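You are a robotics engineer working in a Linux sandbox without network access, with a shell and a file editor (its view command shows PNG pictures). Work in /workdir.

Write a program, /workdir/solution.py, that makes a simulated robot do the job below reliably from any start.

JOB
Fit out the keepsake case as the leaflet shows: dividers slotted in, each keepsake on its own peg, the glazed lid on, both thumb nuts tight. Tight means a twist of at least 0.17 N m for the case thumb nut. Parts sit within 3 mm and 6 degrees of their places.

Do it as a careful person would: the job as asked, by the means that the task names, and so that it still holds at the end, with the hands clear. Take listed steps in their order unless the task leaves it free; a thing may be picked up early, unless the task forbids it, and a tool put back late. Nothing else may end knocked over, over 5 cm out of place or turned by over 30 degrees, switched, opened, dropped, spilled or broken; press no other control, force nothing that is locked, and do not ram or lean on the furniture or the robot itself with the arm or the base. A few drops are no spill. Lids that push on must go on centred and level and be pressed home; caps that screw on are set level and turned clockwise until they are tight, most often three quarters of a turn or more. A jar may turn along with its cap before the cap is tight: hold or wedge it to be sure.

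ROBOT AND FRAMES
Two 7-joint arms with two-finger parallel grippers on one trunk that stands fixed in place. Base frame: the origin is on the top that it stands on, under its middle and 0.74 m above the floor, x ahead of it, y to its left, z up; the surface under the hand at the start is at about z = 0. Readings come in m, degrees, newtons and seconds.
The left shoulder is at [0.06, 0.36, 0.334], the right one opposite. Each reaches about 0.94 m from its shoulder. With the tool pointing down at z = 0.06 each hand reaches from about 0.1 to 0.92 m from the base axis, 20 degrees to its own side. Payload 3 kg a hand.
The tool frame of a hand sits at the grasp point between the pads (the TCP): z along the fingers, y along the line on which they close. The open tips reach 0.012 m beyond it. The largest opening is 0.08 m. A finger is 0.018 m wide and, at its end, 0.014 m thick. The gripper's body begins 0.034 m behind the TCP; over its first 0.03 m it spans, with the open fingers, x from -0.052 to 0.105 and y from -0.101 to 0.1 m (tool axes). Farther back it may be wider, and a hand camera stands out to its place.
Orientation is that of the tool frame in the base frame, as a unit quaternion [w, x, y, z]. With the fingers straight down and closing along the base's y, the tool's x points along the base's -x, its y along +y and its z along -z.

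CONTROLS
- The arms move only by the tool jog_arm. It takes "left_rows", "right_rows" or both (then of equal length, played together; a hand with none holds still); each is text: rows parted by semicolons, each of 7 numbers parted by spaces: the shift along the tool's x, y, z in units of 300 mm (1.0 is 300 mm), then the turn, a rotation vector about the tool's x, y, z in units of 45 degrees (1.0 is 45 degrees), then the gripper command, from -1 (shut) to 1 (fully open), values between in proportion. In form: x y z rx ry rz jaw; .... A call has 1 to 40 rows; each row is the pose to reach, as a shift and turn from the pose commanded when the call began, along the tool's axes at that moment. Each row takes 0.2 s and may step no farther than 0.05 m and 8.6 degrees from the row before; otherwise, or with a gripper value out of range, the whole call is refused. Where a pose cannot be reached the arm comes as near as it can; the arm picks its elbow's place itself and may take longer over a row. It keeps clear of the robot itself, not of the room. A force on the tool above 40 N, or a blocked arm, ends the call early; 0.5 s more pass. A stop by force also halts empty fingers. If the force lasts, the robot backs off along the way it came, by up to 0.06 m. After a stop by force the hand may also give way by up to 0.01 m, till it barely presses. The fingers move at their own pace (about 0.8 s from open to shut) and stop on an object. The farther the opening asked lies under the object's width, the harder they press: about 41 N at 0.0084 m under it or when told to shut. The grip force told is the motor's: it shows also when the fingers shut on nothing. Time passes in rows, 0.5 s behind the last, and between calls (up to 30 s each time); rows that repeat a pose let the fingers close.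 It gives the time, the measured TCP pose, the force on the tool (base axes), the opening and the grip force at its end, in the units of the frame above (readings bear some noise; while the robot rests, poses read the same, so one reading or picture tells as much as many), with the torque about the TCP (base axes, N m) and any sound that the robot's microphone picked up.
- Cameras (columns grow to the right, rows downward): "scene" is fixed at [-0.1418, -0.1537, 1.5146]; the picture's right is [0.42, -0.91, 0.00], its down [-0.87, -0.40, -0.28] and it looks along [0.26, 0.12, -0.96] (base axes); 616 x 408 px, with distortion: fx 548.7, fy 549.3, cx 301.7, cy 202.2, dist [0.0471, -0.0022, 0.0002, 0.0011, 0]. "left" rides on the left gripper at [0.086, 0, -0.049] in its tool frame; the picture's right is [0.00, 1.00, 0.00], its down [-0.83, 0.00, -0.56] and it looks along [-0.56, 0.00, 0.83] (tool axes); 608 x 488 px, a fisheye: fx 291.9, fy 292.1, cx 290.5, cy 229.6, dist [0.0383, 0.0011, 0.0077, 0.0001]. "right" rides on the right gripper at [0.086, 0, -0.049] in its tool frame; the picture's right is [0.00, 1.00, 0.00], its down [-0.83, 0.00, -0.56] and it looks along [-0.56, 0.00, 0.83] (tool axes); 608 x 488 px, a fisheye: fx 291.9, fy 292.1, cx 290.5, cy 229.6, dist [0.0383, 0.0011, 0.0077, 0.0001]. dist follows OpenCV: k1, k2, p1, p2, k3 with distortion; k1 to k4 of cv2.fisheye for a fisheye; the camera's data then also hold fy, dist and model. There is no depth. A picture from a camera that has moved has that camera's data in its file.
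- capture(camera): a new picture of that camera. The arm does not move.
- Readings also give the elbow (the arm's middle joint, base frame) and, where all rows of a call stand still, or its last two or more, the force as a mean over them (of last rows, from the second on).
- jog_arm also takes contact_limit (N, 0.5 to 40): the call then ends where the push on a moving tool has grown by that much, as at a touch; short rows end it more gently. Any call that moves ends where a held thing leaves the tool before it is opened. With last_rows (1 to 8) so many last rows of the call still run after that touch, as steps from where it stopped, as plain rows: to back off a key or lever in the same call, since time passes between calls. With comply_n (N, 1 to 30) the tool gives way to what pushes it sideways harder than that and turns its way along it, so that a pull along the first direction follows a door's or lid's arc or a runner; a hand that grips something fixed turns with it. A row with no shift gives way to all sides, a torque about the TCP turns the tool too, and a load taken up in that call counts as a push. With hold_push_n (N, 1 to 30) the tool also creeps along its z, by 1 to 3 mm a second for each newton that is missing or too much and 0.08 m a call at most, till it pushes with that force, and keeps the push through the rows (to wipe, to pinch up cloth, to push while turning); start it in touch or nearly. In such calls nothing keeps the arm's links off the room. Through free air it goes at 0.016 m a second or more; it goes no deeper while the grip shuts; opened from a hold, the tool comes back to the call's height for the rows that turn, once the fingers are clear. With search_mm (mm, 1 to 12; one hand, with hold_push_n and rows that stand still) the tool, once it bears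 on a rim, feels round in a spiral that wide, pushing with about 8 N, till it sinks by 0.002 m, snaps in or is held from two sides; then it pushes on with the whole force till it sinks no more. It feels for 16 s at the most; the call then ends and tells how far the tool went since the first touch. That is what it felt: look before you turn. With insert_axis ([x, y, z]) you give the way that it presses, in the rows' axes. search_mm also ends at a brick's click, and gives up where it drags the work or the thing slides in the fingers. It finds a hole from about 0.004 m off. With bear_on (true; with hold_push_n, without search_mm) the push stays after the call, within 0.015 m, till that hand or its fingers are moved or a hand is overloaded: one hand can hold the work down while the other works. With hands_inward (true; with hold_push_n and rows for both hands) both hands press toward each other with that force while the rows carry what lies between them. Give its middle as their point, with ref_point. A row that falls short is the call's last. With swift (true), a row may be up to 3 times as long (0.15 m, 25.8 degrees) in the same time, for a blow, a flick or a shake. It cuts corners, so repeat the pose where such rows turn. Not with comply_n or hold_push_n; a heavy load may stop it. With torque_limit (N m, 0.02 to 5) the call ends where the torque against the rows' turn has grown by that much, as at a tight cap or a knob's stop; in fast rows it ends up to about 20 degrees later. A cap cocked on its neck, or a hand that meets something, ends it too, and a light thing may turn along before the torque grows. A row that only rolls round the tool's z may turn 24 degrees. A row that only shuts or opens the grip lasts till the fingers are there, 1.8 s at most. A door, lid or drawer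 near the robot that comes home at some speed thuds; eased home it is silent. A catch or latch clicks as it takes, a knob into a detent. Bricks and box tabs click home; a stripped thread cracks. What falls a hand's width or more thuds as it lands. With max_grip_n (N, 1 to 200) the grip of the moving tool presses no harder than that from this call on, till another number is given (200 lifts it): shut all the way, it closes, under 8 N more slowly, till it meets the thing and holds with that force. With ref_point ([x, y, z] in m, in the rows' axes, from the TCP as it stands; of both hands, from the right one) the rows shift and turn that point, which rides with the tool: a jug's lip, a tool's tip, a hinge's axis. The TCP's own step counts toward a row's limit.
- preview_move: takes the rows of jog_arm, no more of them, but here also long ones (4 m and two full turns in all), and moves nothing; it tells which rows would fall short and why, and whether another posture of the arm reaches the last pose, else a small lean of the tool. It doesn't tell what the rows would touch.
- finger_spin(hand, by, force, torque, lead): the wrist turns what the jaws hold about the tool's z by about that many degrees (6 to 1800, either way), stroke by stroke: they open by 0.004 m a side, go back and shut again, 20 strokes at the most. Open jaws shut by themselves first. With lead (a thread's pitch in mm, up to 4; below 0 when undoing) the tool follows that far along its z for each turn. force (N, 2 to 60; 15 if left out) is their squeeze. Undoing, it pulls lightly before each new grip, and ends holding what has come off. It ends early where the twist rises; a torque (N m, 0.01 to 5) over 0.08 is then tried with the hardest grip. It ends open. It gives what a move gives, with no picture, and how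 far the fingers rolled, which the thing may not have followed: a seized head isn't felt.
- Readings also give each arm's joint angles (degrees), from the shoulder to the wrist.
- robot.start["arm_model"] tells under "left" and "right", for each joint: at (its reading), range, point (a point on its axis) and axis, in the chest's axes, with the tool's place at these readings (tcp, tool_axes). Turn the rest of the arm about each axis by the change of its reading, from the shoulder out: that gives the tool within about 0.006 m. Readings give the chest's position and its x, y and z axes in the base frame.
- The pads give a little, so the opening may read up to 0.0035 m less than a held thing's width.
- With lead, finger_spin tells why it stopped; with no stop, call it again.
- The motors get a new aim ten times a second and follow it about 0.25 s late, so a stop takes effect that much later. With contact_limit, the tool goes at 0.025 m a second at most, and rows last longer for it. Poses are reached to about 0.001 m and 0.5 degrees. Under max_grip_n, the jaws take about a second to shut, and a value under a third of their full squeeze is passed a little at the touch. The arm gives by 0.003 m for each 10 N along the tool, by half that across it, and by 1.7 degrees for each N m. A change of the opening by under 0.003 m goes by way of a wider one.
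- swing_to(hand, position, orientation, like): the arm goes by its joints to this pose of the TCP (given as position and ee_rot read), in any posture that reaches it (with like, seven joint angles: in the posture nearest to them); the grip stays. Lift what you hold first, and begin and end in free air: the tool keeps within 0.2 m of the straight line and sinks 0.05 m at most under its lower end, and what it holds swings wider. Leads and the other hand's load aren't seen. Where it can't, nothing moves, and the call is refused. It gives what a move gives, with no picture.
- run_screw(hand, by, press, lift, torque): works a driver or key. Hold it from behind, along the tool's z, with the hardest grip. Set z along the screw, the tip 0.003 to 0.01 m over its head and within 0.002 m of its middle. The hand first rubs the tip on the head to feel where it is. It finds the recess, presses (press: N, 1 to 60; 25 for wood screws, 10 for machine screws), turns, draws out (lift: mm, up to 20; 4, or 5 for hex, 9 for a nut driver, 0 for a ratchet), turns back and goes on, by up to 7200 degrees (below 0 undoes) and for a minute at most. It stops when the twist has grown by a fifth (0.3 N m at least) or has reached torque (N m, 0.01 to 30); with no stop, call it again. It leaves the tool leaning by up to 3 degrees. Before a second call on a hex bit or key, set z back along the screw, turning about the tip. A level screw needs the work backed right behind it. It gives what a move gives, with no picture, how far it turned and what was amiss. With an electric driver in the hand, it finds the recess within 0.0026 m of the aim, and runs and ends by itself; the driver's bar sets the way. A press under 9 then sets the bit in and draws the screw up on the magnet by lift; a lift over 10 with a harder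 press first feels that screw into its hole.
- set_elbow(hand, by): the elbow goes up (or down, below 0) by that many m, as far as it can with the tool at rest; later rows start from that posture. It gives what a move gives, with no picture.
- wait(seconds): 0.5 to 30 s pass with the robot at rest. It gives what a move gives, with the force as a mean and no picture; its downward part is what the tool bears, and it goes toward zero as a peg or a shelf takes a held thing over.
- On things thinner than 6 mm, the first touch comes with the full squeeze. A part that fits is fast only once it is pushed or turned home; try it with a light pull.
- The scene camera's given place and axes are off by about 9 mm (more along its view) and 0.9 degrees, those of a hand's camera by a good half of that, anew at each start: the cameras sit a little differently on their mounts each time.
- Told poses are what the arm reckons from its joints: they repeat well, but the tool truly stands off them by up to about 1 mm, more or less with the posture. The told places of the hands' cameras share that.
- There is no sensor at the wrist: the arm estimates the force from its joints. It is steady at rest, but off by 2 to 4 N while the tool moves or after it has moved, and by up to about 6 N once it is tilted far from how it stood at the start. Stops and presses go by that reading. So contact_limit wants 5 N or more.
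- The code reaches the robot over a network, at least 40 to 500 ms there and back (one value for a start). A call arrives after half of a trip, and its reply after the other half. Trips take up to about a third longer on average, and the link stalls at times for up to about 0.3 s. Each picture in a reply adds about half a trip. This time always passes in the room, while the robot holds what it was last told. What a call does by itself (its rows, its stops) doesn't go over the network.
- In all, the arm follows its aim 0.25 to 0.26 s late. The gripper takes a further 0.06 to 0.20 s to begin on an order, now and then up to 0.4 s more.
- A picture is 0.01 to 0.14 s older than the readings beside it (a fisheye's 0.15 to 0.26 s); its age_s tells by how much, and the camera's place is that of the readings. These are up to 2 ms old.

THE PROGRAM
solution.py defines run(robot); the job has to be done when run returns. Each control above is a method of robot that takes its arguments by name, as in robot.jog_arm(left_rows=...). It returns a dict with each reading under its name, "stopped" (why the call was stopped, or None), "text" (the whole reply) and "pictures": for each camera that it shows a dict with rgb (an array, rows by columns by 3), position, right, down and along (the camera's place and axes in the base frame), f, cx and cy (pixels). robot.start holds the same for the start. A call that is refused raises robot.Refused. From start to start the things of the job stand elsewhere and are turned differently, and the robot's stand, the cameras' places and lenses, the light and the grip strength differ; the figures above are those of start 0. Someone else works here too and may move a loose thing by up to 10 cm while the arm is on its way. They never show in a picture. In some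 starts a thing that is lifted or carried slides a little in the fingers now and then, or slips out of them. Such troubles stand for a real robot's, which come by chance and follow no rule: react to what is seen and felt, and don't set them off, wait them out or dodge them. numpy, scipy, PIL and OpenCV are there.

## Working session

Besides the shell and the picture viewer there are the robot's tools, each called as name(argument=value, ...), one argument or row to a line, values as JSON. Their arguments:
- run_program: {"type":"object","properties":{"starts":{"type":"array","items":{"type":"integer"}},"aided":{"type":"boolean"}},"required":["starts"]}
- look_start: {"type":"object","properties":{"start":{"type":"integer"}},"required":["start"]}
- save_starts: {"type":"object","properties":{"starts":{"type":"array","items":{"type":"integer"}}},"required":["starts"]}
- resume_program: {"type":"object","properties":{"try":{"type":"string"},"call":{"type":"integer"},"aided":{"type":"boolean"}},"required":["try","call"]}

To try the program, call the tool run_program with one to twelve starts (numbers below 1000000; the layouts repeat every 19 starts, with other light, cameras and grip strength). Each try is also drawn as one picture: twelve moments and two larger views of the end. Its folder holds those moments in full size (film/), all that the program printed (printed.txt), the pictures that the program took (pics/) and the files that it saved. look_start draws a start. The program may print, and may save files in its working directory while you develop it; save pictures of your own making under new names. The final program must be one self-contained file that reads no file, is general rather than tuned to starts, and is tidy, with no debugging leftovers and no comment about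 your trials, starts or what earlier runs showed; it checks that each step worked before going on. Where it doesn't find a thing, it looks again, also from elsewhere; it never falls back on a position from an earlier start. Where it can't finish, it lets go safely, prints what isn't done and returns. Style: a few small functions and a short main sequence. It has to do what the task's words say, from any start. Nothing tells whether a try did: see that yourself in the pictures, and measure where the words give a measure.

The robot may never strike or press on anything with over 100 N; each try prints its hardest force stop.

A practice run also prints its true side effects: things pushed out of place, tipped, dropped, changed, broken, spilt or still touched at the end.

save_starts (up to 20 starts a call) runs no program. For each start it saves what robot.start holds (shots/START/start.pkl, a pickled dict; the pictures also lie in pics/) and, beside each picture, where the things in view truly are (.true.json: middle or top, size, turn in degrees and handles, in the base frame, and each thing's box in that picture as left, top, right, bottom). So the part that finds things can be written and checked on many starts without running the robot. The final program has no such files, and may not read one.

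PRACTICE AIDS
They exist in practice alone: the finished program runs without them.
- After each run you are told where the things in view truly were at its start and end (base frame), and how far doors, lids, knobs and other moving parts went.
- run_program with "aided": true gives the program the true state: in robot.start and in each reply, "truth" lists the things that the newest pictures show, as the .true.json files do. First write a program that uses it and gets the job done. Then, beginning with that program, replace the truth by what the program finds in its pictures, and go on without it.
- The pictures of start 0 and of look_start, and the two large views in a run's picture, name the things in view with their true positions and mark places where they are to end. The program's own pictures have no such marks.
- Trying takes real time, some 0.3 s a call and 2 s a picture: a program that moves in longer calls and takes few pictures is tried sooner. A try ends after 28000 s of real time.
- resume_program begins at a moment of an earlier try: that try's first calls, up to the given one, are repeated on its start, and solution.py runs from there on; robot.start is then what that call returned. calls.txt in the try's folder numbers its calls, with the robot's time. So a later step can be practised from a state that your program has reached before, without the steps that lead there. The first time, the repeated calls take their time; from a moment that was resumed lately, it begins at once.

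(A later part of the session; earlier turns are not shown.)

```bash
cd /workdir/dev; cat p3_find.py
```

```text
# ---------------------------------------------------------------- finding things by their paint

PAINTS = {
    "mat": [(105, 116, 119)],
    "pale wood": [(180, 157, 125), (128, 113, 92)],
    "cork": [(170, 134, 91), (115, 85, 52)],
    "brass": [(140, 112, 48), (190, 187, 125)],
    "brown": [(66, 48, 37)],
    "black": [(36, 37, 39), (70, 73, 80)],
    "white": [(172, 171, 167)],
    "red": [(130, 43, 42), (168, 100, 96), (172, 140, 135)],
    "blue": [(80, 123, 163)],
    "violet": [(139, 112, 158)],
}
GRID = 0.004
TABLE = np.stack(np.meshgrid(np.arange(-0.04, 0.76, GRID), np.arange(-0.5, 0.74, GRID), indexing="ij"), axis=-1)
Find = namedtuple("Find", "gain share pose")


def tone(rgb):
    """Brightness, redness and blueness, in units of how much they vary on one paint."""
    return np.log(np.float32(rgb) + 10) @ np.float32([[1.1, 20, 0], [1.1, -20, -20], [1.1, 0, 20]])


def balanced(image):
    """The picture's tones, freed of the light and colour cast that show on the mat and the table."""
    tones = tone(cv2.GaussianBlur(image, (0, 0), 0.8))
    off = tones[::8, ::8, None] - tone([PAINTS["mat"][0], PAINTS["pale wood"][0]])
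    cast = 0 * off[:, :, 0]
    for leeway in (2.0, 1.3, 1.0):
        weights = np.exp(-0.6 * np.sum(((off - cast[:, :, None]) / [leeway, 1, 1]) ** 2, axis=-1, keepdims=True))
        sums = [gaussian_filter(each.sum(2), (5, 5, 0)) + 0.2 * each.mean((0, 1, 2)) for each in (weights * off, weights)]
        cast = sums[0] / (sums[1] + 1e-9)
    return tones - cv2.resize(np.float32(cast), tones.shape[1::-1])


class Sight:
    """How much each pixel of a view speaks for each paint rather than for bare ground, from -1 to 1."""

    def __init__(self, view, known, mat=None):
        self.view, tones = view, balanced(view.image)
        odds = np.stack([sum((1 + np.sum((tones - shade) ** 2, axis=-1) / 8) ** -6 for shade in tone(shades))
                         for shades in PAINTS.values()], axis=-1)
        odds /= odds.sum(-1, keepdims=True)
        self.votes = np.float16(odds - odds[..., :2].sum(-1, keepdims=True))
        self.votes[..., :2] += odds[..., :2]
        # In some lights, cork and white pass for the table's wood.
        self.votes[..., [list(PAINTS).index(paint) for paint in ("cork", "white")]] += 0.7 * odds[..., 1:2]
        self.open = np.ones(tones.shape[:2], np.uint8)
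        if mat is not None:
            outline = apply(mat, SPOKES / np.abs(SPOKES).max(1, keepdims=True) * (MAT.halves[0] - 5 * MM) + MAT_Z * UP)
            on_mat = cv2.fillPoly(0 * self.open, [np.int32(view.project(outline))], 1)
            self.votes[..., 1] *= on_mat
        for shape, pose in known:
            self.cover(shape, pose)

    def cover(self, shape, pose):
        """Silence the pixels that a known thing takes up."""
        pixels = self.view.project(apply(pose, shape.skin()))
        pixels = pixels[np.linalg.norm(pixels - self.view.centre, axis=1) < 1.4 * self.view.focal[0]]
        if len(pixels):
            cv2.fillConvexPoly(self.open, cv2.convexHull(np.int32(pixels.round())), 0)

    def vote(self, points, paints):
        """The votes for paints at points, and whether there are any."""
        pixels = np.int32(self.view.project(points) + 0.5)
        index = np.ravel_multi_index((pixels[..., 1], pixels[..., 0]), self.open.shape, mode="clip")
        counted = self.open.take(index)
        return np.float32(self.votes.take(index * len(PAINTS) + paints)) * counted, counted


class Kind:
    """A shape with its coats, each (paint, from which height in mm), and the poses in which it may rest."""

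    def __init__(self, name, shape, *coats, role="keepsake", hold=0, waist=0, handles=((0, 0, 0),), gap=None, force=20, entry=7.5, home=4.5):
        self.name, self.shape, self.coats, self.role, self.force = name, shape, coats, role, force
        self.round = isinstance(shape, Turned)
        self.turns = range(0, 360, 15 if self.round else 180)
        self.middle, self.skin = frame(z=shape.height / 2), shape.skin()
        self.hold, self.waist, self.entry, self.home = hold * MM, waist * MM, entry * MM, home * MM
        self.hover = self.entry + (0.042 if role == "keepsake" else 0.009)
        self.handles = np.array(handles) * [MM, MM, 1]
        self.gap = gap * MM if gap else 2 * shape.radius + 0.01

    @cached_property
    def surface(self):
        """Points spread evenly over the surface, their normals and their paints."""
        step = MM if self.round else 2 * MM
        axes = [np.arange(low - 1.7 * step, high + 2 * step, step) for low, high in zip(self.skin.min(0), self.skin.max(0))]
        points = np.stack(np.meshgrid(*axes, indexing="ij"), axis=-1)
        distance = self.shape.distance(points)
        slope = np.stack(np.gradient(distance, step), axis=-1)
        depth = distance / (np.linalg.norm(slope, axis=-1) + 1e-9)
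        near = np.argwhere(np.abs(depth) < step / 2)
        picked = tuple(np.random.default_rng(0).permutation(near)[:300].T)
        normals = unit(slope[picked])
        points = points[picked] - depth[picked][:, None] * normals
        paints, starts = zip(*self.coats)
        coat = np.searchsorted(starts[1:], points[:, 2] / MM)
        return points, normals, np.array([list(PAINTS).index(paint) for paint in paints])[coat]


def likeness(kind, poses, sights):
    """For poses near each other: the net share of a thing's surface that shows its paint, and its share of what is seen."""
    points, normals, paints = kind.surface
    turns = poses[:, :3, :3].transpose(0, 2, 1)
    points, normals = points @ turns + poses[:, None, :3, 3], normals @ turns
    gain, area, looks = np.zeros(len(poses)), 0, 1
    for sight in sights:
        seen = sight.view.sees(points[0])
        if seen.any():
            facing = np.maximum(0, normals[:, seen] @ unit(sight.view.camera[:3, 3] - poses[:, :3, 3])[..., None])[..., 0]
            votes, counted = sight.vote(points[:, seen], paints[seen])
            gain += np.sum(facing * votes, axis=1)
            area += np.sum(facing * counted, axis=1)
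            looks += counted[0].sum() / len(seen)
    return gain / (looks * len(paints)), gain / (area + 0.03 * len(paints))


def settled(kind, poses, ground):
    """Poses let down until they touch the ground."""
    skin = kind.skin if kind.round else kind.surface[0]
    points = skin @ poses[:, :3, :3].transpose(0, 2, 1) + poses[:, None, :3, 3]
    poses[:, 2, 3] -= np.min(points[..., 2] - ground(points), axis=1)
    return poses


def climb(kind, seeds, sights, ground, turns):
    """The best pose near the seeds, by keeping the best of ever smaller random changes."""
    chance, poses = np.random.default_rng(0), np.array(seeds)
    for spread in np.geomspace(1, 0.15, 8):
        tries = poses[chance.integers(len(poses), size=100)] @ kind.middle
        change = Rotation.from_rotvec(chance.normal(size=(100, 3)) * turns * spread, degrees=True)
        tries[:, :3, :3] = change.as_matrix() @ tries[:, :3, :3]
        tries[:, :2, 3] += chance.normal(size=(100, 2)) * 5 * MM * spread
        poses = settled(kind, np.concatenate([poses, tries @ inverse(kind.middle)]), ground)
        gain, share = likeness(kind, poses, sights)
        best = np.argsort(-gain)[:6]
        found, poses = Find(gain[best[0]], share[best[0]], poses[best[0]]), poses[best]
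    return found


def rough_poses(kind, spot, sights, ground):
    """The ways in which a thing may rest with its middle at about spot; the first is upright."""
    def tipped(yaws, pitch):
        return [frame(*spot[:3, 3], yaw, pitch) @ inverse(kind.middle) for yaw in yaws]

    if not kind.round:
        uneven = np.ptp(ground(apply(spot, kind.skin))) > 0
        return [climb(kind, [spot @ inverse(kind.middle)], sights, ground, (0.5 * uneven, 0.5 * uneven, 3))]
    found = [climb(kind, tipped([0], 0), sights, ground, 0)]
    if found[0].share > -0.25:
        spot = found[0].pose @ kind.middle
        found.append(climb(kind, tipped(range(0, 360, 20), 92), sights, ground, (3, 3, 12)))
        found.append(climb(kind, tipped([heading(found[1].pose, 2) + 180], 92), sights, ground, (3, 3, 8)))
        found.append(climb(kind, tipped([0], 180), sights, ground, 0))
        if np.ptp(ground(spot[:3, 3] + 0.022 * SPOKES)) > 0:
            found.append(climb(kind, tipped(range(0, 360, 20), 25), sights, ground, (6, 6, 12)))
    return found


def likely_spots(kind, sights):
    """Frames for a thing's middle where the table, seen from above, shows its paints in its outline; best first."""
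    height = kind.shape.height / 2 if kind.round else kind.shape.height - 3 * MM
    points = np.dstack([TABLE, np.full(TABLE.shape[:2], MAT_Z + height)])
    paints = {list(PAINTS).index(paint) for paint, _ in kind.coats if paint != "pale wood" or not kind.round}
    total, looks = 0, 1
    for sight in sights:
        seen = sight.view.sees(points)
        votes, counted = zip(*(sight.vote(points, paint) for paint in paints))
        total, looks = total + seen * np.max(votes, axis=0), looks + seen * counted[0]
    half = int(np.linalg.norm(kind.skin, axis=1).max() / GRID) + 6
    patch = np.dstack([*np.mgrid[-half:half + 1, -half:half + 1] * GRID, np.full((2 * half + 1,) * 2, height)])
    yaws, fits = [0] if kind.round else range(-180, 0, 3), []
    for yaw in yaws:
        distance = kind.shape.distance(apply(frame(yaw=-yaw), patch))
        inside, around = distance < 3 * MM, (distance > 0.012) & (distance < 0.022)
        fits.append(cv2.filter2D(np.float32(total / looks), -1, inside / inside.sum() - around / around.sum()))
    best = np.max(fits, axis=0)
    for peak in sorted(zip(*np.nonzero(best == cv2.dilate(best, np.ones((9, 9))))), key=lambda peak: -best[peak]):
        yield frame(*TABLE[peak], MAT_Z + kind.shape.height / 2, yaws[np.argmax([each[peak] for each in fits])])


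def sharpen(kind, pose, views, in_front):
    """A resting thing's pose, fitted to its edges."""
    if kind.round:
        shift, turn = ((2.5, 2.5, 0.4), (0.05, 0.05, 0.01)) if lean(pose) < 1 else (1.5, (3, 3, 0.01))
    else:
        shift, turn = (3, 3, 0.4), (0.05, 0.05, 1.5) if lean(pose) < 0.5 else (1, 1, 1.5)
    return fit(kind.shape, pose, views, shift, turn, in_front=in_front, about=kind.shape.height / 2)


def overhang(kind, pose, sights):
    """How far a divider's wood seems to go on beyond its ends, from -1 to 1."""
    beyond = kind.shape.halves[0, 0] + 0.012
    return max(likeness(STUB, (pose @ frame(side * beyond))[None], sights)[1][0] for side in (-1, 1))


def examine(kind, spot, sights, ground, in_front):
    """The pose near spot that paint and edges bear out best, with the spot's merit; no pose if there is none."""
    rough, found = rough_poses(kind, spot, sights, ground), []
    for each in rough:
        if each.share > 0.15 and each.gain > 0.6 * max(other.gain for other in rough):
            sharp = sharpen(kind, each.pose, [sight.view for sight in sights], in_front)
            merit = each.gain * each.share * sharp.support * (1.6 if each is rough[0] else 1)
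            if sharp.support > 0.45:
                found.append((merit * sharp.support ** 3, merit, sharp.pose))
    if not found:
        return 0, None
    _, merit, pose = max(found, key=lambda each: each[0])
    return merit * (1 - overhang(kind, pose, sights) if kind.role == "divider" else 1), pose


STUB = Kind("stub", Block((0, 0, 14, 4, 8, 26)), ("pale wood", 0), gap=24)
KINDS = {kind.name: kind for kind in [
    Kind("case", CASE, ("black", 0), ("white", 7.5), ("black", 8.5), role="ground", gap=80),
    Kind("mat", MAT, ("mat", 0), role="ground", gap=80),
    Kind("long divider", LONG_DIVIDER, ("pale wood", 0), role="divider", hold=26, handles=[(17, 0, 0)], gap=24, force=200, entry=41, home=9),
    Kind("short divider", SHORT_DIVIDER, ("pale wood", 0), role="divider", hold=26, handles=[(22, 0, 0)], gap=24, force=200, entry=41, home=9),
    Kind("lid", LID, ("cork", 0), role="lid", hold=17.5, handles=[(0, 66, 0), (0, 66, 180)], gap=36, force=200, entry=24),
    Kind("urchin shell", SHAPES["urchin shell"], ("violet", 0), hold=22, waist=10),
    Kind("pine cone", SHAPES["pine cone"], ("brown", 0), hold=25, waist=20),
    Kind("thread reel", SHAPES["thread reel"], ("pale wood", 0), ("red", 3), hold=33, waist=24),
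    Kind("table bell", SHAPES["table bell"], ("brass", 0), hold=33, waist=24),
    Kind("bottle cork", SHAPES["bottle cork"], ("cork", 0), hold=33, waist=24),
    Kind("chess pawn", SHAPES["chess pawn"], ("black", 0), hold=32, waist=25),
    Kind("toy lighthouse", SHAPES["toy lighthouse"], ("white", 0), ("red", 7), ("white", 12), ("black", 27.1), ("red", 31.5), hold=31, waist=23),
    Kind("painted egg", SHAPES["painted egg"], ("blue", 0), hold=26, waist=18),
    Kind("thumb nut", SHAPES["thumb nut"], ("brass", 0), role="nut", hold=15.5, waist=5, force=40, entry=8, home=10),
]}
```

```bash
cd /workdir/dev; cat p4_arm.py p5_bench.py p6_survey.py
```

```text
# ---------------------------------------------------------------- arms

OPEN = 0.08
SLACK = np.array([0.5 * MM] * 3 + [0.3] * 3)


def rows_between(stances, step, turn):
    """Stances along straight lines through the given ones, no farther apart than step and turn."""
    rows = []
    for start, end in itertools.pairwise(np.array(stances, float)):
        count = np.ceil(max(np.linalg.norm((end - start)[:3]) / step, np.abs(end - start)[3:].sum() / turn) - 1e-6)
        rows.extend(np.linspace(start, end, int(count) + 1)[1:])
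    return rows or [stances[-1]]


def raised(stance, by):
    return stance + [0, 0, by, 0, 0, 0]


class Arm:
    """One arm. Its measured stance (at) stays within SLACK of the one last asked for (aim)."""

    def __init__(self, robot, side):
        self.robot, self.side = robot, side
        self.sign = 1 if side == "left" else -1
        self.shoulder = np.array(robot.start["arm_model"][side]["point"][0][:2])
        self.gap, self.mount = OPEN, None
        self.read(robot.start)
        self.aim = self.at

    def read(self, reply):
        w, *xyz = reply[self.side + "_ee_rot"]
        self.tool = frame(*reply[self.side + "_position"])
        self.tool[:3, :3] = Rotation.from_quat([*xyz, w]).as_matrix()
        self.at = self.stance(self.tool)
        self.opening = reply[self.side + "_opening"]
        return reply

    def polar(self, point):
        x, y = point[:2] - self.shoulder
        return np.array([np.hypot(x, y), np.degrees(np.arctan2(y, x))])

    def easy_yaw(self, point):
        """The yaw at which the wrist is in the middle of its range."""
        return self.polar(point)[1] - 45 * self.sign

    def stance(self, tool):
        return stance_of(tool, self.easy_yaw(tool[:3, 3]))

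    def strain(self, stance):
        """A cost for how near a stance is to the limits of reach and of the wrist."""
        wrist = apply(tool_frame(stance), [0, 0, -0.21])
        radius, twist = self.polar(wrist)[0], abs(stance[3] - self.easy_yaw(stance))
        if twist > 152 or not 0.24 < radius < 0.82:
            return np.inf
        return (twist / 110) ** 4 + 30 * max(0, 0.32 - radius, radius - 0.7)

    def text(self, rows):
        moves = [inverse(tool_frame(self.aim)) @ tool_frame(row) for row in rows]
        numbers = [(*move[:3, 3] / 0.3, *Rotation.from_matrix(move[:3, :3]).as_rotvec(degrees=True) / 45,
                    2 * self.gap / OPEN - 1) for move in moves]
        return {self.side + "_rows": "; ".join(" ".join(f"{value:.6f}" for value in row) for row in numbers)}

    def jog(self, rows, **options):
        """Play rows; tells whether they all ran."""
        for first in range(0, len(rows), 40):
            chunk = rows[first:first + 40]
            stopped = self.read(self.robot.jog_arm(**self.text(chunk), **options))["stopped"]
            astray = np.any(np.abs(self.at - chunk[-1]) > 16 * SLACK)
            self.aim = self.at if stopped or astray else chunk[-1]
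            if "left the tool" in str(stopped):
                raise Trouble("it slipped out of the fingers")
            if stopped or astray:
                return False
        return True

    def move(self, *stances, step=0.04, turn=8.0, **options):
        """Go in straight lines through free air."""
        if not self.jog(rows_between([self.aim, *stances], step, turn), **options):
            raise Trouble(f"the {self.side} hand did not get through")
        self.aim = self.at + np.clip(self.aim - self.at, -SLACK, SLACK)

    def arc(self, start, end):
        """Stances from start to end that swing round the shoulder."""
        ends = [np.r_[self.polar(stance), stance[2:]] for stance in (start, end)]
        count = int(np.linalg.norm((end - start)[:3]) / 0.038) + 2
        return [np.r_[self.shoulder + apply(frame(yaw=azimuth), [radius, 0, 0])[:2], rest]
                for radius, azimuth, *rest in np.linspace(*ends, count)]

    def reaches(self, stances):
        rows = rows_between([self.aim, *stances], 0.04, 12)
        rows = [rows[index] for index in np.unique(np.linspace(0, len(rows) - 1, 40).round().astype(int))]
        return "every row is in reach" in self.robot.preview_move(**self.text(rows))

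    def grip(self, gap, force=200):
        self.gap = float(np.clip(gap, 0, OPEN))
        self.jog([self.aim] * 3, max_grip_n=force)

    def lower(self, stance, step, limit):
        """Feel down to stance; tells how much higher the hand stays."""
        self.jog(rows_between([self.aim, raised(stance, -2 * MM)], step, 8), contact_limit=limit)
        return self.at[2] - stance[2]

    def look(self):
        self.read(self.robot.wait(seconds=0.5))
        picture = self.robot.capture(camera=self.side)["pictures"][self.side]
        return View(picture, self.opening, np.eye(4) if self.mount is None else self.mount)


# ---------------------------------------------------------------- the bench and the room on it

HAND_BODY = np.vstack([Block(box).skin(spacing * MM) for *box, spacing in [
    (0, 0, 30, 202, -36, -34, 5), (0, 0, 46, 202, -105, -44, 10), (-38, 0, 28, 32, -46, -45, 5), (84, 0, 24, 26, -45, -40, 5),
    (26, 0, 158, 36, -100, -55, 12), (0, 0, 110, 110, -300, -105, 25)]])
Move = namedtuple("Move", "cost arm stances plan")


def hand_points(gap):
    fingers = [(x, side * (gap / 2 + out * finger_thickness(z)), z) for z in np.linspace(-0.033, 0.012, 16)
               for x in (-0.009, 0, 0.009) for side in (-1, 1) for out in (0, 0.5, 1)]
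    return np.vstack([fingers, HAND_BODY])


class Thing:
    """A loose thing with its seat in the case; its pose is None while nobody knows where it is."""

    def __init__(self, name, seat=None):
        self.name, self.kind, self.shape, self.seat = name, KINDS[name], KINDS[name].shape, seat
        self.pose, self.seated, self.doubtful, self.misses = None, False, False, 0


class Bench:
    """Both arms and all that stands on the table. One arm works at a time; the other is parked."""

    def __init__(self, robot, parts):
        self.robot, self.parts = robot, parts
        self.arms = [Arm(robot, "left"), Arm(robot, "right")]
        self.case, self.mat, self.walls = Thing("case"), None, []
        self.fixtures = [(MAST, frame()), *[(ARM_BASE, frame(*arm.shoulder)) for arm in self.arms]]
        self.load, self.in_hand, self.width = None, None, 0.0
        self.unsure = False

    def place_case(self, pose):
        self.case.pose = level(pose, MAT_Z)
        for part in self.parts:
            if part.seated:
                part.pose = self.case.pose @ part.seat

    def outfit(self):
        """The case with the dividers and the lid that it has so far."""
        return Assembly((CASE, frame()), *[(part.shape, part.seat) for part in self.parts if part.seated and not part.kind.round])

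    def obstacles(self, without=None):
        things = [thing for thing in (self.case, *self.parts) if thing.pose is not None]
        studs = [] if self.case.pose is None else [(STUDS, self.case.pose)]
        return self.fixtures + studs + [(thing.shape, thing.pose) for thing in things if thing not in (without, self.load)]

    def in_front(self, of):
        """What may hide a part of a thing."""
        return self.obstacles(of) + [(MAT, self.mat @ frame(z=-MM))]

    def ground(self, points):
        """The height of the mat or the table under points."""
        if self.mat is None:
            return MAT_Z
        return MAT_Z * np.all(np.abs(apply(inverse(self.mat), points)[..., :2]) < MAT.halves[0, :2], axis=-1)

    def clearance(self, points, without=None):
        return np.min([shape.distance(apply(inverse(pose), points)) for shape, pose in self.obstacles(without) + self.walls], axis=0)

    def room(self, points, without=None):
        """How far points stay from all that stands about; below zero if they touch it or the ground."""
        if np.any(points[:, 2] < self.ground(points) + 0.4 * MM):
            return -1.0
        return self.clearance(points, without).min()

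    def cramp(self, tools, gap, without=None):
        """A cost for how tight it gets for the hand at these tool frames."""
        points = hand_points(gap)
        room = self.room(np.vstack([apply(tool, points) for tool in tools]), without)
        return 4 * np.exp(-room / 0.006) if room > MM else np.inf

    def hidden(self, part, tool):
        """Whether something stands between the camera and the part's foot."""
        return self.room(np.linspace((part.pose @ part.kind.middle)[:3, 3], (tool @ CAMERA_MOUNT)[:3, 3], 30), part) < 0.012

    def route(self, arm, stance):
        """The lowest roomy way for the hand and its load to go up, over, and down to stance."""
        points = hand_points(arm.gap)[::2]
        if self.load:
            points = np.vstack([points, apply(self.in_hand, self.load.kind.skin[::3])])
        ways = []
        for height, turn_first in itertools.product((0.12, 0.16, 0.22, 0.29, 0.36), (None, True, False)):
            start, end = (raised(at, max(0, height - at[2])) for at in (arm.aim, stance))
            bend = start if turn_first is None else np.r_[start[:3], end[3:]] if turn_first else np.r_[end[:3], start[3:]]
            way = arm.arc(start, bend) + arm.arc(bend, end)
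            passed = np.vstack([apply(tool_frame(row), points) for row in rows_between(way, 0.05, 15)])
            ways.append((self.room(passed), way + [stance]))
            if ways[-1][0] > 0.012:
                break
        return max(ways, key=lambda way: way[0])[1]

    def travel(self, stance):
        self.arm.move(*self.route(self.arm, stance))

    def park(self):
        self.travel(np.array([0.40, 0.55 * self.arm.sign, 0.38, 0, 0, 0]))

    def use(self, arm):
        if arm is not self.arm:
            self.park()
            self.arm = arm

    def choose(self, options, arms=None, gap=None):
        """Of options (cost, tool frames to pass, plan), go to the start of the best one that an arm can do.

        arms gives each arm that may be used a cost; without it, the working arm goes on.
        """
        moves = []
        for (cost, tools, plan), (arm, extra) in itertools.product(options, (arms or {self.arm: 0}).items()):
            stances = [arm.stance(tool) for tool in tools]
            strain = max(arm.strain(stance) for stance in stances)
            moves.append(Move(cost + extra + strain + 0.7 * (arm is not self.arm), arm, stances, plan))
        for move in sorted((move for move in moves if move.cost < 50), key=lambda move: move.cost)[:30]:
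            self.use(move.arm)
            move.arm.gap = gap or move.arm.gap
            route = self.route(move.arm, move.stances[0])
            if move.arm.reaches(route + move.stances):
                move.arm.move(*route)
                return move
        raise Trouble("no hand finds room to get there")


# ---------------------------------------------------------------- looking round

LOOKOUTS = [
    {"left": [(0.44, 0.45, 0.30, 0, 25), (0.42, 0.15, 0.30, 0, 25), (0.30, 0.0, 0.30, -10, 35)],
     "right": [(0.49, -0.17, 0.30, 0, 25), (0.30, -0.08, 0.30, 10, 35), (0.30, 0.12, 0.30, 10, 35)]},
    {"left": [(0.36, 0.55, 0.24, 30, 25), (0.52, 0.48, 0.24, 0, 0), (0.42, 0.22, 0.22, -30, 25), (0.20, 0.08, 0.22, -80, 15)],
     "right": [(0.54, -0.28, 0.22, 45, 0), (0.40, -0.30, 0.22, 0, 25), (0.42, 0.0, 0.22, 30, 25), (0.20, -0.08, 0.22, 80, 15)]},
]


def look_from(bench, stances):
    views = []
    for tool in map(tool_frame, stances):
        try:
            bench.choose([(bench.cramp([tool], OPEN), [tool], None)], gap=OPEN)
            views.append(bench.arm.look())
        except Trouble as trouble:
            print("No look from there:", trouble)
    return views


def search(bench, thing, sights):
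    """Look for a thing all over the table; its pose becomes None if it is not to be seen."""
    kind, thing.pose = thing.kind, None
    free = (spot for spot in likely_spots(kind, sights) if not kind.round or bench.room(spot[None, :3, 3]) > 4 * MM)
    found = [examine(kind, spot, sights, bench.ground, bench.obstacles()) for spot in itertools.islice(free, 4)]
    thing.pose = max(found, key=lambda each: each[0])[1]
    thing.doubtful = thing.pose is not None and kind.round and lean(thing.pose) > 1


def calibrate(bench, views):
    """Learn how the working arm's camera sits on its mount, from pictures of the case."""
    arm, kind, case = bench.arm, bench.case.kind, bench.case.pose
    if case is None:
        sights = [Sight(view, bench.fixtures) for view in views]
        rough = [rough_poses(kind, spot, sights, bench.ground)[0] for spot in itertools.islice(likely_spots(kind, sights), 3)]
        case = level(max(rough, key=lambda each: each.gain).pose, MAT_Z)
    (x, y), side = case[:2, 3], -arm.sign
    stances = [(x + 0.04, y, 0.2, 0, 15), (x + 0.01, y, 0.11, 0, 10), (x, y + side * 0.045, 0.12, side * 90),
               (x - 0.02, y, 0.11, side * 180)]
    arm.mount, case = fit_mount(look_from(bench, stances), case)
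    bench.place_case(case @ frame(yaw=180 * (np.sin(np.radians(heading(case))) > 0)))
    for view in views:
        view.camera = view.told @ arm.mount


def find_mat(bench, views):
    """Find the mat, and with it the leaflet and the wall behind it."""
    kind, sights = KINDS["mat"], [Sight(view, bench.obstacles()) for view in views]
    rough, = rough_poses(kind, next(likely_spots(kind, sights)), sights, lambda points: 0)
    bench.mat = fit(MAT, level(rough.pose, 0), views, (8, 8, 0.1), (0.01, 0.01, 2), (12, 4, 1), bench.obstacles()).pose
    behind = frame(*bench.mat[:2, 3], 0, wrap(heading(bench.mat), 180)) @ frame(0.1855)
    bench.fixtures.append((LEAFLET, behind @ frame(z=0.005, pitch=30)))
    bench.walls.append((WALL, behind))


def make_out(bench, views):
    """Find the case, and all loose parts that do not show where they were."""
    if bench.mat is None:
        find_mat(bench, views)
    sights = [Sight(view, bench.fixtures, bench.mat) for view in views]
    case = fit(bench.outfit(), bench.case.pose, views, (3, 3, 0.5), (0.1, 0.1, 1))
    if case.support < 0.5:
        search(bench, bench.case, sights)
        case = case._replace(pose=case.pose if bench.case.pose is None else bench.case.pose)
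    bench.place_case(case.pose)
    for part in bench.parts:
        if part.pose is not None and not part.seated and likeness(part.kind, part.pose[None], sights)[1] < 0.3:
            part.pose = None
    for sight, (shape, pose) in itertools.product(sights, bench.obstacles()[len(bench.fixtures):]):
        sight.cover(shape, pose)
    for part in sorted((part for part in bench.parts if part.pose is None), key=lambda part: -len(part.kind.skin) * (not part.kind.round)):
        search(bench, part, sights)
        for sight in sights if part.pose is not None else ():
            sight.cover(part.shape, part.pose)


def survey(bench):
    """Look over the table with both hands; if something is missing, look from elsewhere and begin afresh."""
    views, bench.unsure = [], False
    for lookouts in LOOKOUTS:
        for part in bench.parts if views else ():
            part.pose = part.pose if part.seated else None
        for arm in sorted(bench.arms, key=lambda arm: arm is not bench.arm):
            bench.use(arm)
            seen = look_from(bench, lookouts[arm.side])
            if arm.mount is None:
                calibrate(bench, seen)
            views += seen
        make_out(bench, views)
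        if all(part.pose is not None for part in bench.parts):
            return


def note_holders(bench):
    """The dividers stand in little blocks that stay behind."""
    for part in bench.parts:
        if "divider" in part.name and part.pose is not None:
            bench.fixtures += [(HOLDER, part.pose @ frame(side * 0.72 * part.shape.halves[0, 0])) for side in (-1, 1)]


def viewpoints(bench, part, views):
    """Places from which to look at a part, the cheaper the more they differ from those of the views so far."""
    for yaw, pitch in itertools.product(range(0, 360, 30), (-15, 0, 20)):
        tool = tool_frame([*(part.pose @ part.kind.middle)[:3, 3], yaw, pitch]) @ frame(z=-0.07 if part.kind.round else -0.14)
        alike = sum(max(0, 1 - apart(tool @ CAMERA_MOUNT, view.told)[0] / 0.16) for view in views)
        yield bench.cramp([tool], OPEN) + 4 * bench.hidden(part, tool) + 6 * alike + abs(pitch) / 60, [tool], None


def look_closer(bench, part):
    """Look from three sides at where a part was, and find anew where and how it rests."""
    views, before = [], part.pose @ part.kind.middle
    for arms in (dict.fromkeys(bench.arms, 0), None, None):
        bench.choose(viewpoints(bench, part, views), arms, OPEN)
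        views.append(bench.arm.look())
    search(bench, part, [Sight(view, bench.obstacles(part), bench.mat) for view in views])
    part.doubtful = part.doubtful and apart(before, part.pose @ part.kind.middle)[0] > 0.03


def locate(bench, part):
    """Make sure where and how a part rests."""
    for _ in range(4):
        if part.pose is None or bench.unsure:
            survey(bench)
        if part.pose is not None and part.doubtful:
            look_closer(bench, part)
        if part.pose is not None and not part.doubtful:
            return
    raise Trouble("it is nowhere to be seen")
```

```bash
cd /workdir/dev; cat p7_steps.py; cat hook.py mk.sh mksub.py lg.sh
```

```text
# ---------------------------------------------------------------- taking a part

APPROACH = 0.11
PITCHES = np.arange(-45, 66, 3)
PITCHED = np.array([tool_frame([0, 0, 0, 0, pitch]) for pitch in PITCHES])
TIP_DEPTHS = np.min(PITCHED[:, 2, :3] @ hand_points(OPEN).T, axis=1)


def set_down_pose(kind, in_hand):
    """The cost and the tool frame for setting a held thing down at the origin: standing if can be, else lying."""
    poses = PITCHED @ in_hand
    tilts = np.degrees(np.arccos(np.clip(poses[:, 2, 2], -1, 1)))
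    depths = np.min(poses[:, 2, :3] @ kind.skin.T, axis=1) + poses[:, 2, 3]
    costs = abs(PITCHES) / 50 + np.where(tilts < 16, tilts / 6, 9 + abs(tilts - 90) / 10) + 20 * (TIP_DEPTHS < depths + 3 * MM)
    best = np.argmin(costs)
    return costs[best], frame(*-(poses[best] @ kind.middle)[:2, 3], -depths[best]) @ PITCHED[best]


def upright_grips(kind):
    """Costs and tool frames, in the part's frame, from which it can go straight into the case."""
    return [(0, frame(yaw=turn) @ frame(x, y, kind.hold, yaw) @ FINGERS_DOWN) for turn in kind.turns for x, y, yaw in kind.handles]


def slanted_grips(part):
    """The same for a keepsake or nut that lies on its side or stands in a tight place, and has to be set down first."""
    turns = (0, -10, 10, 170, 180, 190) if 45 < lean(part.pose) < 135 else range(0, 360, 15)
    for turn in turns:
        across = frame(yaw=heading(inverse(part.pose), 2) + turn)
        plumb = np.degrees(np.arctan2(*(part.pose @ across)[2, [0, 2]]))
        for pitch, shift, back in itertools.product(range(-39, 60, 3), (0, 4, -5), (3, 7, 9)):
            grip = across @ frame(z=part.kind.waist + shift * MM, pitch=plumb + pitch) @ FINGERS_DOWN @ frame(z=-back * MM)
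            yield set_down_pose(part.kind, inverse(grip))[0] + (back / 8) ** 4 + abs(shift) / 20, grip


def grip_options(bench, part, grips):
    """Those of the grips that leave the hand room, the easiest first."""
    ranked = []
    for cost, grip in grips:
        stances = [arm.stance(part.pose @ grip) for arm in bench.arms]
        pitch, roll = stances[0][4:]
        cost += abs(pitch) / 50 + abs(roll) / 6
        if -40 < pitch < 60 and abs(roll) < 16:
            ranked.append((cost + min(map(Arm.strain, bench.arms, stances)), cost, grip))
    for _, cost, grip in sorted((each for each in ranked if each[0] < 30), key=lambda each: each[0]):
        tools = [part.pose @ grip @ frame(z=-back) for back in (APPROACH, 0.06, 0.04, 0.02, 0)]
        if bench.cramp(tools[-1:], part.kind.gap, part) < np.inf:
            yield cost + bench.cramp(tools, part.kind.gap, part) + 2 * bench.hidden(part, tools[-1]), tools[::4], grip


def approach(bench, part):
    """Bring a hand to a short way from the part. Returns its grip, and whether that lets it put the part in."""
    seat = bench.case.pose @ part.seat
    far = {arm: min(8, arm.strain(np.r_[seat[:3, 3], arm.easy_yaw(seat[:3, 3]), 0, 0])) for arm in bench.arms}
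    try:
        move = bench.choose(grip_options(bench, part, upright_grips(part.kind)), far, part.kind.gap)
        return move.plan, far[move.arm] < 8
    except Trouble:
        if not part.kind.round:
            raise
    options = itertools.islice(grip_options(bench, part, slanted_grips(part)), 150)
    return bench.choose(options, dict.fromkeys(bench.arms, 0), part.kind.gap).plan, False


def close_in(bench, part, grip):
    """Bring the fingers round the part in steps, keeping it in sight."""
    arm, before, views = bench.arm, part.pose, []
    for back, options in ((0.04, {}), (0, {"contact_limit": 10}), (0, {"contact_limit": 10})):
        views.append(arm.look())
        pose = sharpen(part.kind, before, views, bench.in_front(part)).pose
        edges = fit(part.shape, pose, views[-1:], 0.5, 0.2, (1,), bench.in_front(part))
        paint = likeness(part.kind, pose[None], [Sight(views[-1], bench.obstacles(part), bench.mat)])[1]
        if edges.support < 0.3 or paint < -0.45:
            raise Trouble("it is not where it was")
        part.pose = pose
        arm.move(arm.stance(pose @ grip @ frame(z=-back)), step=0.02, **options)


def take(bench, part):
    """Grip and lift a part. Tells whether it can go into the case in this grip."""
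    grip, direct = approach(bench, part)
    close_in(bench, part, grip)
    arm = bench.arm
    in_hand = inverse(arm.tool) @ part.pose
    arm.grip(0, part.kind.force)
    arm.grip(0, part.kind.force)
    if arm.opening < 1.5 * MM:
        arm.grip(part.kind.gap)
        raise Trouble("the fingers shut on nothing")
    bench.load, bench.width = part, arm.opening
    bench.in_hand = frame(y=-(in_hand @ grip)[1, 3]) @ in_hand
    part.pose = None
    arm.move(raised(arm.aim, 0.02), step=0.005)
    return direct


# ---------------------------------------------------------------- putting it down or in

PLAY = {"divider": ((1, 0.4, 0.2), (0.2, 0.1, 0.4)), "lid": ((1.5, 0.7, 1.5), (3, 2, 0.7))}
NUDGES = np.array([(0, 0), (0, 0), (1, 0), (-1, 0), (0, 1), (0, -1)]) * MM


def look_at_load(bench):
    """Find how the load sits in the fingers now."""
    view, kind = bench.arm.look(), bench.load.kind
    play = PLAY.get(kind.role, ((2, 0.5, 3), (0.3, 0.3, 0.01)))
    found = fit(Assembly((kind.shape, bench.in_hand)), view.tool, [view], *play, (16, 6, 2, 1))
    if found.support < 0.45:
        raise Trouble("it does not show in the fingers as it should")
    change = inverse(view.tool) @ found.pose
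    if kind.round:
        # One picture tells little along the line of sight, so only a clear slide counts.
        sight = (bench.in_hand @ kind.middle - CAMERA_MOUNT)[:3, 3]
        slide = change[2, 3] - change[0, 3] * sight[2] / sight[0]
        change = frame(z=slide * (abs(slide) > 2 * MM))
    bench.in_hand = change @ bench.in_hand
    return view


def let_go(bench, kind):
    """Open the fingers a little and draw them back."""
    arm = bench.arm
    arm.grip(arm.opening + (0.012 if kind.role == "lid" else 3.5 * MM))
    bench.load = None
    for back, step in ((0.02, 0.005), (0.045, 0.02)):
        arm.move(arm.stance(tool_frame(arm.aim) @ frame(z=-back)), step=step)


def free_spots(bench, count=16):
    """Places with the most room about them, on the mat if can be."""
    spots = np.array([(x, y, 0.02) for x in np.arange(0.18, 0.52, 0.02) for y in np.arange(-0.3, 0.56, 0.02)])
    spots = spots[np.ptp(bench.ground(spots[:, None] + 0.035 * SPOKES), axis=1) == 0]
    merit = np.minimum(bench.clearance(spots), 0.09) - 0.1 * np.abs(spots[:, 1]) + 2 * bench.ground(spots)
    return [frame(x, y, bench.ground(np.array([x, y, 0]))) for x, y, _ in spots[np.argsort(-merit)[:count * 4:4]]]


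def rest_options(bench, kind):
    """Ways to set the load down where it can be seen and taken again."""
    tool = set_down_pose(kind, bench.in_hand)[1]
    for spot, yaw in itertools.product(free_spots(bench), range(0, 360, 30)):
        down = spot @ frame(yaw=yaw) @ tool
        tools, rest = [frame(z=0.04) @ down, down, down @ frame(z=-0.065)], down @ bench.in_hand
        skin = apply(rest, kind.skin)
        if bench.clearance(skin).min() > 0.01 and (kind.round or np.all(bench.ground(skin))):
            cost = bench.cramp(tools, kind.gap) + 10 * abs(spot[1, 3])
            if lean(rest) > 45:
                next_tool = tool_frame([*(rest @ kind.middle)[:2, 3], spot[2, 3] + 0.02, heading(rest, 2) + 180, -30, 0])
                cost += min(20, bench.cramp([next_tool], kind.gap) + min(arm.strain(arm.stance(next_tool)) for arm in bench.arms))
            yield cost, tools, None


def set_down(bench):
    """Put the load on a free spot, upright if the grip allows, to take it anew."""
    part, arm = bench.load, bench.arm
    stance = bench.choose(rest_options(bench, part.kind)).stances[1]
    arm.lower(raised(stance, -2 * MM), 1.2 * MM, 6 if part.kind.round else 15)
    part.pose, part.doubtful = tool_frame(stance) @ bench.in_hand, True
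    let_go(bench, part.kind)


def seat_options(bench, part):
    """Ways to hold the part in its seat, by the room that they leave for the hand; a low keepsake may lean a little."""
    kind, hand = part.kind, hand_points(bench.arm.opening + MM)
    unturned = frame(yaw=-heading(FINGERS_DOWN @ bench.in_hand)) if kind.round else np.eye(4)
    leans = (0, -3.5, 3.5, -7, 7) if kind.role == "keepsake" and kind.hold < 0.028 else (0,)
    for yaw, roll in itertools.product(kind.turns, leans):
        seat = part.seat @ frame(yaw=yaw) @ frame(z=0.006, roll=roll) @ frame(z=-0.006) @ unturned
        tool = bench.case.pose @ seat @ inverse(bench.in_hand)
        room = bench.room(np.vstack([apply(frame(z=over) @ tool, hand) for over in (1.5 * MM, 0.012)]))
        if room > -1.5 * MM:
            yield 2.5 * max(0, 3 - room / MM) + abs(roll) / 10, [frame(z=kind.hover) @ tool, tool], seat


def take_aim(bench, part):
    """Hover over the seat and look at both the part and the case; returns the stance that seats it."""
    arm = bench.arm
    seat = bench.choose(seat_options(bench, part)).plan
    view = look_at_load(bench)
    hiding = [(part.shape, view.tool @ bench.in_hand)] + [(each.shape, each.pose) for each in bench.parts if each.seated and each.kind.round]
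    case = fit(bench.outfit(), bench.case.pose, [view], (2.5, 2.5, 0.7), (0.15, 0.15, 0.7), (12, 4, 1), hiding)
    if case.support < 0.5:
        bench.unsure = True
        raise Trouble("the case is not where it was")
    bench.place_case(case.pose)
    nudge = NUDGES[part.misses % len(NUDGES)] * (1.7 if part.kind.round else 0.9)
    return arm.stance(case.pose @ seat @ inverse(bench.in_hand) @ frame(*nudge) @ inverse(view.tool) @ arm.tool)


def goes_in(arm, kind, goal):
    """Lower the load from just over its seat, and tell whether it got there."""
    near = arm.jog(rows_between([arm.aim, raised(goal, kind.entry + 4 * MM)], 0.01, 8), contact_limit=10)
    return near and arm.lower(goal, *((MM, 7) if kind.round else (1.4 * MM, 12))) < kind.home


def insert(bench, part):
    """Lower the part into its seat; where it catches, lift it and take aim again."""
    # A divider that has caught is turned in the fingers, and has to be set straight first.
    for _ in range(1 if part.kind.role == "divider" else 4):
        goal = take_aim(bench, part)
        if goes_in(bench.arm, part.kind, goal):
            return
        part.misses += 1
        bench.arm.move(raised(goal, part.kind.hover), step=0.005)
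    raise Trouble("it does not go in")


def check_seat(bench, part):
    """Look whether the part sits in its seat."""
    arm = bench.arm
    arm.grip(0.05)
    view, seat = arm.look(), bench.case.pose @ part.seat
    found = fit(part.shape, seat, [view], 1, (1.5, 1.5, 0.01) if part.kind.round else 0.3, (4, 1), bench.obstacles(part))
    if found.support < 0.4 or np.any(apart(seat, found.pose) > (3 * MM, 6)):
        raise Trouble("it does not sit in its place")
    part.seated, part.pose = True, seat


# ---------------------------------------------------------------- the thumb nuts

TWIST = 0.26


def tighten(bench, part):
    """Spin the nut down its stud until the twist is reached."""
    arm, seat = bench.arm, bench.case.pose @ part.seat
    nut, bench.load = arm.tool @ bench.in_hand, None
    for by in (360, 1080, 1080, 1080, 1080):
        reply = arm.read(bench.robot.finger_spin(hand=arm.side, by=by, force=20, torque=TWIST, lead=1.0))
        arm.aim, arm.gap = arm.at, arm.opening
        guess = frame(*arm.at[:2], max(seat[2, 3], nut[2, 3] - reply["fingers rolled"] / 360 * MM))
        found = fit(part.shape, guess, [arm.look()], (1.5, 1.5, 1), (0.1, 0.1, 0.01))
        if found.support < 0.5:
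            raise Trouble("it did not take the thread")
        nut = found.pose
        if reply["fingers rolled"] < by - 1 and nut[2, 3] < seat[2, 3] + 2 * MM:
            bench.place_case(frame(*(nut - seat)[:3, 3]) @ bench.case.pose)
            return
        arm.move(np.r_[nut[:2, 3], nut[2, 3] + part.kind.hold, arm.aim[3], 0, 0])
    raise Trouble("it does not come tight")


# ---------------------------------------------------------------- the job

def leaflet_parts():
    """The parts in the leaflet's order, with their seats; the case's x runs to the right, its y to the back."""
    keepsakes = ["urchin shell", "pine cone", "thread reel", "table bell",
                 "bottle cork", "chess pawn", "toy lighthouse", "painted egg"]
    return [Thing("long divider", frame(z=FLOOR)),
            *[Thing("short divider", frame(x, 0, FLOOR, 90)) for x in (-CELL, CELL, 0)],
            *[Thing(name, frame((n % 4 - 1.5) * CELL, (0.5 - n // 4) * CELL, FLOOR)) for n, name in enumerate(keepsakes)],
            Thing("lid", frame(z=RIM)),
            *[Thing("thumb nut", frame(x, 0, RIM + LID_HEIGHT)) for x in (STUD_X, -STUD_X)]]


def free_hand(bench):
    """After trouble: set down what the hand still holds, and back away."""
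    arm = bench.arm
    arm.read(bench.robot.wait(seconds=0.5))
    try:
        if bench.load and arm.opening > max(0.6 * bench.width, 0.8 * MM):
            arm.move(raised(arm.aim, 0.05), step=0.01)
            return set_down(bench)
        bench.load = None
        arm.move(arm.stance(tool_frame(arm.aim) @ frame(z=-0.04)), step=0.01)
    except (Trouble, bench.robot.Refused) as trouble:
        print("The hand does not come free:", trouble)
        bench.unsure = True


def install(bench, part):
    """Get one part into its place, looking for it again and trying anew after any trouble."""
    for _ in range(10):
        try:
            if bench.load:
                set_down(bench)
            locate(bench, part)
            if not take(bench, part):
                continue
            insert(bench, part)
            if part.kind.role == "nut":
                tighten(bench, part)
            let_go(bench, part.kind)
            return check_seat(bench, part)
        except (Trouble, bench.robot.Refused) as trouble:
            print(f"{part.name}: {trouble}")
            part.doubtful = True
            free_hand(bench)
    raise Trouble(f"the {part.name} could not be put in its place")


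def retire(bench):
    """Put down what the hand may still hold, and take it out of the way."""
    if bench.load:
        free_hand(bench)
    try:
        bench.park()
    except (Trouble, bench.robot.Refused) as trouble:
        print("The hand is not parked:", trouble)


def run(robot):
    bench = Bench(robot, leaflet_parts())
    try:
        for bench.arm in bench.arms:
            bench.arm.move(raised(bench.arm.aim, max(0, 0.37 - bench.arm.aim[2])))
            bench.park()
        survey(bench)
        note_holders(bench)
        for part in bench.parts:
            install(bench, part)
        print("The case is fitted out.")
    except (Trouble, robot.Refused) as trouble:
        print(f"Stopped: {trouble}. Not done:", ", ".join(part.name for part in bench.parts if not part.seated))
    retire(bench)


# ---------------------------------------------------------------- DEV ONLY
import pickle, time, traceback, builtins, resource
np.set_printoptions(precision=4, suppress=True, linewidth=250)
def P(T): return np.r_[T[:3,3]*1000,Rotation.from_matrix(T[:3,:3]).as_euler('ZYX',degrees=True)].round(1).tolist()
def mm(v): return (v*[1e3,1e3,1e3,1,1,1]).round(1).tolist()
TN={'case':'keepsake case','lid':'glazed case lid','thumb nut':'case thumb nut'}
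LOG=open('log.txt','w',buffering=1); DEV=dict(fits=[],states=[],loads=[],depth=0)
def log(*a): builtins.print('#%d t%.0f'%(DEV['spy'].n,DEV['spy'].last['time_s']),*a,file=LOG)
class Abort(BaseException): pass
class Skip(BaseException): pass
def print(*a):
    log('PRINT',*a); builtins.print(*a); DEV['prints']=DEV.get('prints',0)+1
    if DEV['prints']==DEV.get('patience',99): raise Skip()
class Spy:
    def __init__(s, robot):
        s.r=robot; s.start=robot.start; s.Refused=robot.Refused; s.n=0; s.shots={}; s.last=robot.start; s.truth={}; DEV['spy']=s; s.note(robot.start)
    def note(s,r):
        names={t['name'] for t in r.get('truth') or []}
        b=DEV.get('bench')
        for n in names:
            new=[t for t in r['truth'] if t['name']==n]; old=s.truth.get(n)
            if old and not (b and b.load and TN.get(b.load.name,b.load.name)==n):
                for t in new:
                    o=min(old,key=lambda o:np.linalg.norm(np.subtract(o['centre'],t['centre'])))
                    if np.linalg.norm(np.subtract(o['centre'],t['centre']))>.0025 and len(new)<=len(old) and not (b and DEV.get('part') and TN.get(DEV['part'].name,DEV['part'].name)==n and t['centre'][2]>.025 and abs(t['centre'][0]-b.case.pose[0,3])<.08): log('TRUTH-CHANGE',n,o['centre'],'->',t['centre'],'tilt',t['tilt'])
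            if old and len(new)<len(old): 
                for t in new: old=sorted(old,key=lambda o:np.linalg.norm(np.subtract(o['centre'],t['centre'])))[1:]
                new=new+old
            s.truth[n]=new
    def __getattr__(s,name):
        def call(**kw):
            if s.last['time_s']>DEV.get('limit',2600): raise Abort()
            r=getattr(s.r,name)(**kw); s.n+=1
            if name=='capture':
                h=kw['camera']; c={k:v for k,v in r['pictures'][h].items() if k!='rgb'}; c.update(truth=r.get('truth'),hand=h,opening=s.last.get(h+'_opening'),call=s.n)
                s.shots[s.n]=c; s.note(r)
            elif name!='preview_move':
                s.last=r
                extra=[l[:200] for l in r['text'].split('\n') if l.strip() and not l.startswith(('left_','right_','chest','time_s','truth','stops so far')) and 'joints allow' not in l and 'as much as was asked' not in l]
                if extra or (r['stopped'] and 'as much as was asked' not in r['stopped']): log(name,'STOP' if r['stopped'] else '',r['stopped'],extra)
            elif 'every row is in reach' not in r: log('preview',r['text'][:160].replace('\n',' '))
            return r
        return call
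def nearest_truth(name,c):
    ts=DEV['spy'].truth.get(TN.get(name,name))
    return min(ts,key=lambda t:np.linalg.norm(np.subtract(t['centre'],c))) if ts else None
def terr(thing,pose=None):
    pose=thing.pose if pose is None else pose
    if pose is None: return 'NONE '+str([(t['centre'],t['tilt']) for t in DEV['spy'].truth.get(TN.get(thing.name,thing.name),[])])
    c=(pose@thing.kind.middle)[:3,3]; t=nearest_truth(thing.name,c)
    if t is None: return 'at %s tilt %d'%((c*1e3).round().tolist(),lean(pose))
    e=(c-t['centre'])*1e3; bad=np.linalg.norm(e[:2])>6 or abs(lean(pose)-t['tilt'])>15
    return '%sat %s err %s tilt %d/%d'%('BAD ' if bad else '',(c*1e3).round().tolist(),e.round(1).tolist(),lean(pose),t['tilt'])
def state(b):
    return dict(call=DEV['spy'].n,arm=b.arm.side,mounts=[a.mount for a in b.arms],gaps=[a.gap for a in b.arms],case=b.case.pose,mat=b.mat,parts=[(p.pose,p.seated) for p in b.parts],fix=[(('leaflet' if s is LEAFLET else 'holder'),p) for s,p in b.fixtures[3:]])
def dump(): pickle.dump(dict(shots=DEV['spy'].shots,states=DEV['states'],loads=DEV['loads']),open('meta.pkl','wb'))
def watch(name,after=None,before=None,owner=None):
    old=getattr(owner,name) if owner else globals()[name]
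    def new(*a,**k):
        n=len(DEV['fits']); pre=before(*a) if before else None
        try: r=old(*a,**k)
        except Trouble as e:
            log(name,'TROUBLE',e,' '.join(DEV['fits'][n:][-12:])); raise
        if after:
            m=after(r,pre,*a)
            if m is not None: log(name,m,'|',' '.join(DEV['fits'][n:][-12:]))
        return r
    setattr(owner,name,new) if owner else globals().__setitem__(name,new)
_fit=fit
def fit(*a,**k):
    r=_fit(*a,**k); DEV['fits'].append('%s%.2f/%d'%('' if lean(r.pose)<3 else '%d:'%lean(r.pose),r.support,r.count)); DEV['fit']=r; return r
def pre_install(b,p):
    DEV['part']=p; DEV['states'].append(state(b)); dump(); log('=====',p.name,'cpu %.0f'%time.process_time())
def pre_load(b):
    DEV['loads'].append((DEV['spy'].n+2,b.load.name,b.in_hand)); return b.in_hand
def held(b): return str(P(FINGERS_DOWN@b.in_hand))+' '+terr(b.load,b.arm.tool@b.in_hand)
watch('search',lambda r,_,b,t,s: t.name+' '+terr(t))
watch('calibrate',lambda r,_,b,v: '%s mount %s case %s'%(b.arm.side,P(b.arm.mount),P(b.case.pose)))
watch('install',None,pre_install)
_install=install
def install(b,p):
    if b.parts.index(p) not in DEV.get('subset',range(15)): return
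    DEV['prints']=0
    try: _install(b,p)
    except Skip:
        log('SKIP',p.name); DEV['prints']=-99; free_hand(b)
watch('approach',lambda r,_,b,p: '%s %s direct %s'%(b.arm.side,mm(b.arm.stance(p.pose@r[0])),r[1]))
watch('look_closer',lambda r,_,b,p: terr(p)+' doubtful %s'%p.doubtful)
watch('close_in',lambda r,_,b,p,g: terr(p))
watch('goes_in',lambda r,_,*a: 'MISS' if not r else None)
watch('take',lambda r,_,b,p: 'width %.1f in hand %s'%(b.width*1e3,P(FINGERS_DOWN@b.in_hand)))
watch('look_at_load',lambda r,pre,b: 'change %s %s'%(P(inverse(pre)@b.in_hand),terr(b.load,b.arm.tool@b.in_hand)),pre_load)
watch('take_aim',lambda r,_,b,p: 'goal %s case %s %s'%(mm(r),P(b.case.pose)[:4],(nearest_truth('case',np.zeros(3)) or {}).get('centre')))
watch('lower',lambda r,_,a,s,*k: 'left %.1f lag %s F %s'%(r*1e3,mm(a.at-s)[:4],DEV['spy'].last[a.side+'_contact_force']+DEV['spy'].last[a.side+'_wrist_torque']),owner=Arm)
watch('set_down',lambda r,p,b: terr(p),lambda b:b.load)
watch('check_seat',lambda r,_,b,p: terr(p)+' fit '+str(P(inverse(p.pose)@DEV['fit'].pose)))
watch('tighten',lambda r,_,b,p: str(DEV['spy'].truth.get('case thumb nut')))
watch('make_out',lambda r,_,b,v: 'mat %s case %s'%(P(b.mat),P(b.case.pose)))
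_Bench=Bench
class Bench(_Bench):
    def __init__(s,*a): super().__init__(*a); DEV['bench']=s
_run=run
def run(robot):
    robot=Spy(robot)
    try: globals().get('main',_run)(robot)
    except Abort: builtins.print('DEV ABORT')
    except Exception: builtins.print(traceback.format_exc()); log(traceback.format_exc())
    log('END cpu %.0f rss %.0f MB'%(time.process_time(),resource.getrusage(resource.RUSAGE_SELF).ru_maxrss/1e3)); dump()
#!/bin/bash
# mk.sh test.py : build solution.py from modules + dev hook + test
cd /workdir/dev; cat p[0-9]_*.py hook.py "$@" > ../solution.py; python -c "import ast;ast.parse(open('../solution.py').read())"
"""mksub.py OUT limit patience n:i,j,k ... : dev add-on that lets each layout do only some parts"""
import json,sys
sig={}
for n in range(19):
    d=json.load(open(f'/workdir/shots/{n}/pics/000_scene.true.json')); ts=d if isinstance(d,list) else d['things']
    sig[n]={t['name']:t['centre'][:2] for t in ts if t['name'] in ('keepsake case','pine cone','painted egg','chess pawn','urchin shell','glazed case lid')}
sub={int(a.split(':')[0]):[int(i) for i in a.split(':')[1].split(',')] for a in sys.argv[4:]}
open(sys.argv[1],'w').write(f'''

SIG={sig}
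SUB={sub}
def main(robot):
    DEV['limit'],DEV['patience']={sys.argv[2]},{sys.argv[3]}
    T={{t['name']:t['centre'][:2] for t in robot.start.get('truth') or []}}
    n=min(SIG,key=lambda n:np.mean([np.linalg.norm(np.subtract(T[k],v)) for k,v in SIG[n].items() if k in T] or [9]))
    if T and n in SUB: DEV['subset']=SUB[n]
    log('layout',n,DEV.get('subset'))
    _run(robot)
''')
#!/bin/bash
# lg.sh RUN [width]
grep -v ' preview \| search \|take TROUBLE\|approach TROUBLE\|calibrate\|make_out' /workdir/runs/$1/log.txt | cut -d'|' -f1 | sed 's/, / /g; s/\.0\b//g; s/ $//' | cut -d' ' -f1,3- | cut -c1-${2:-150}
```

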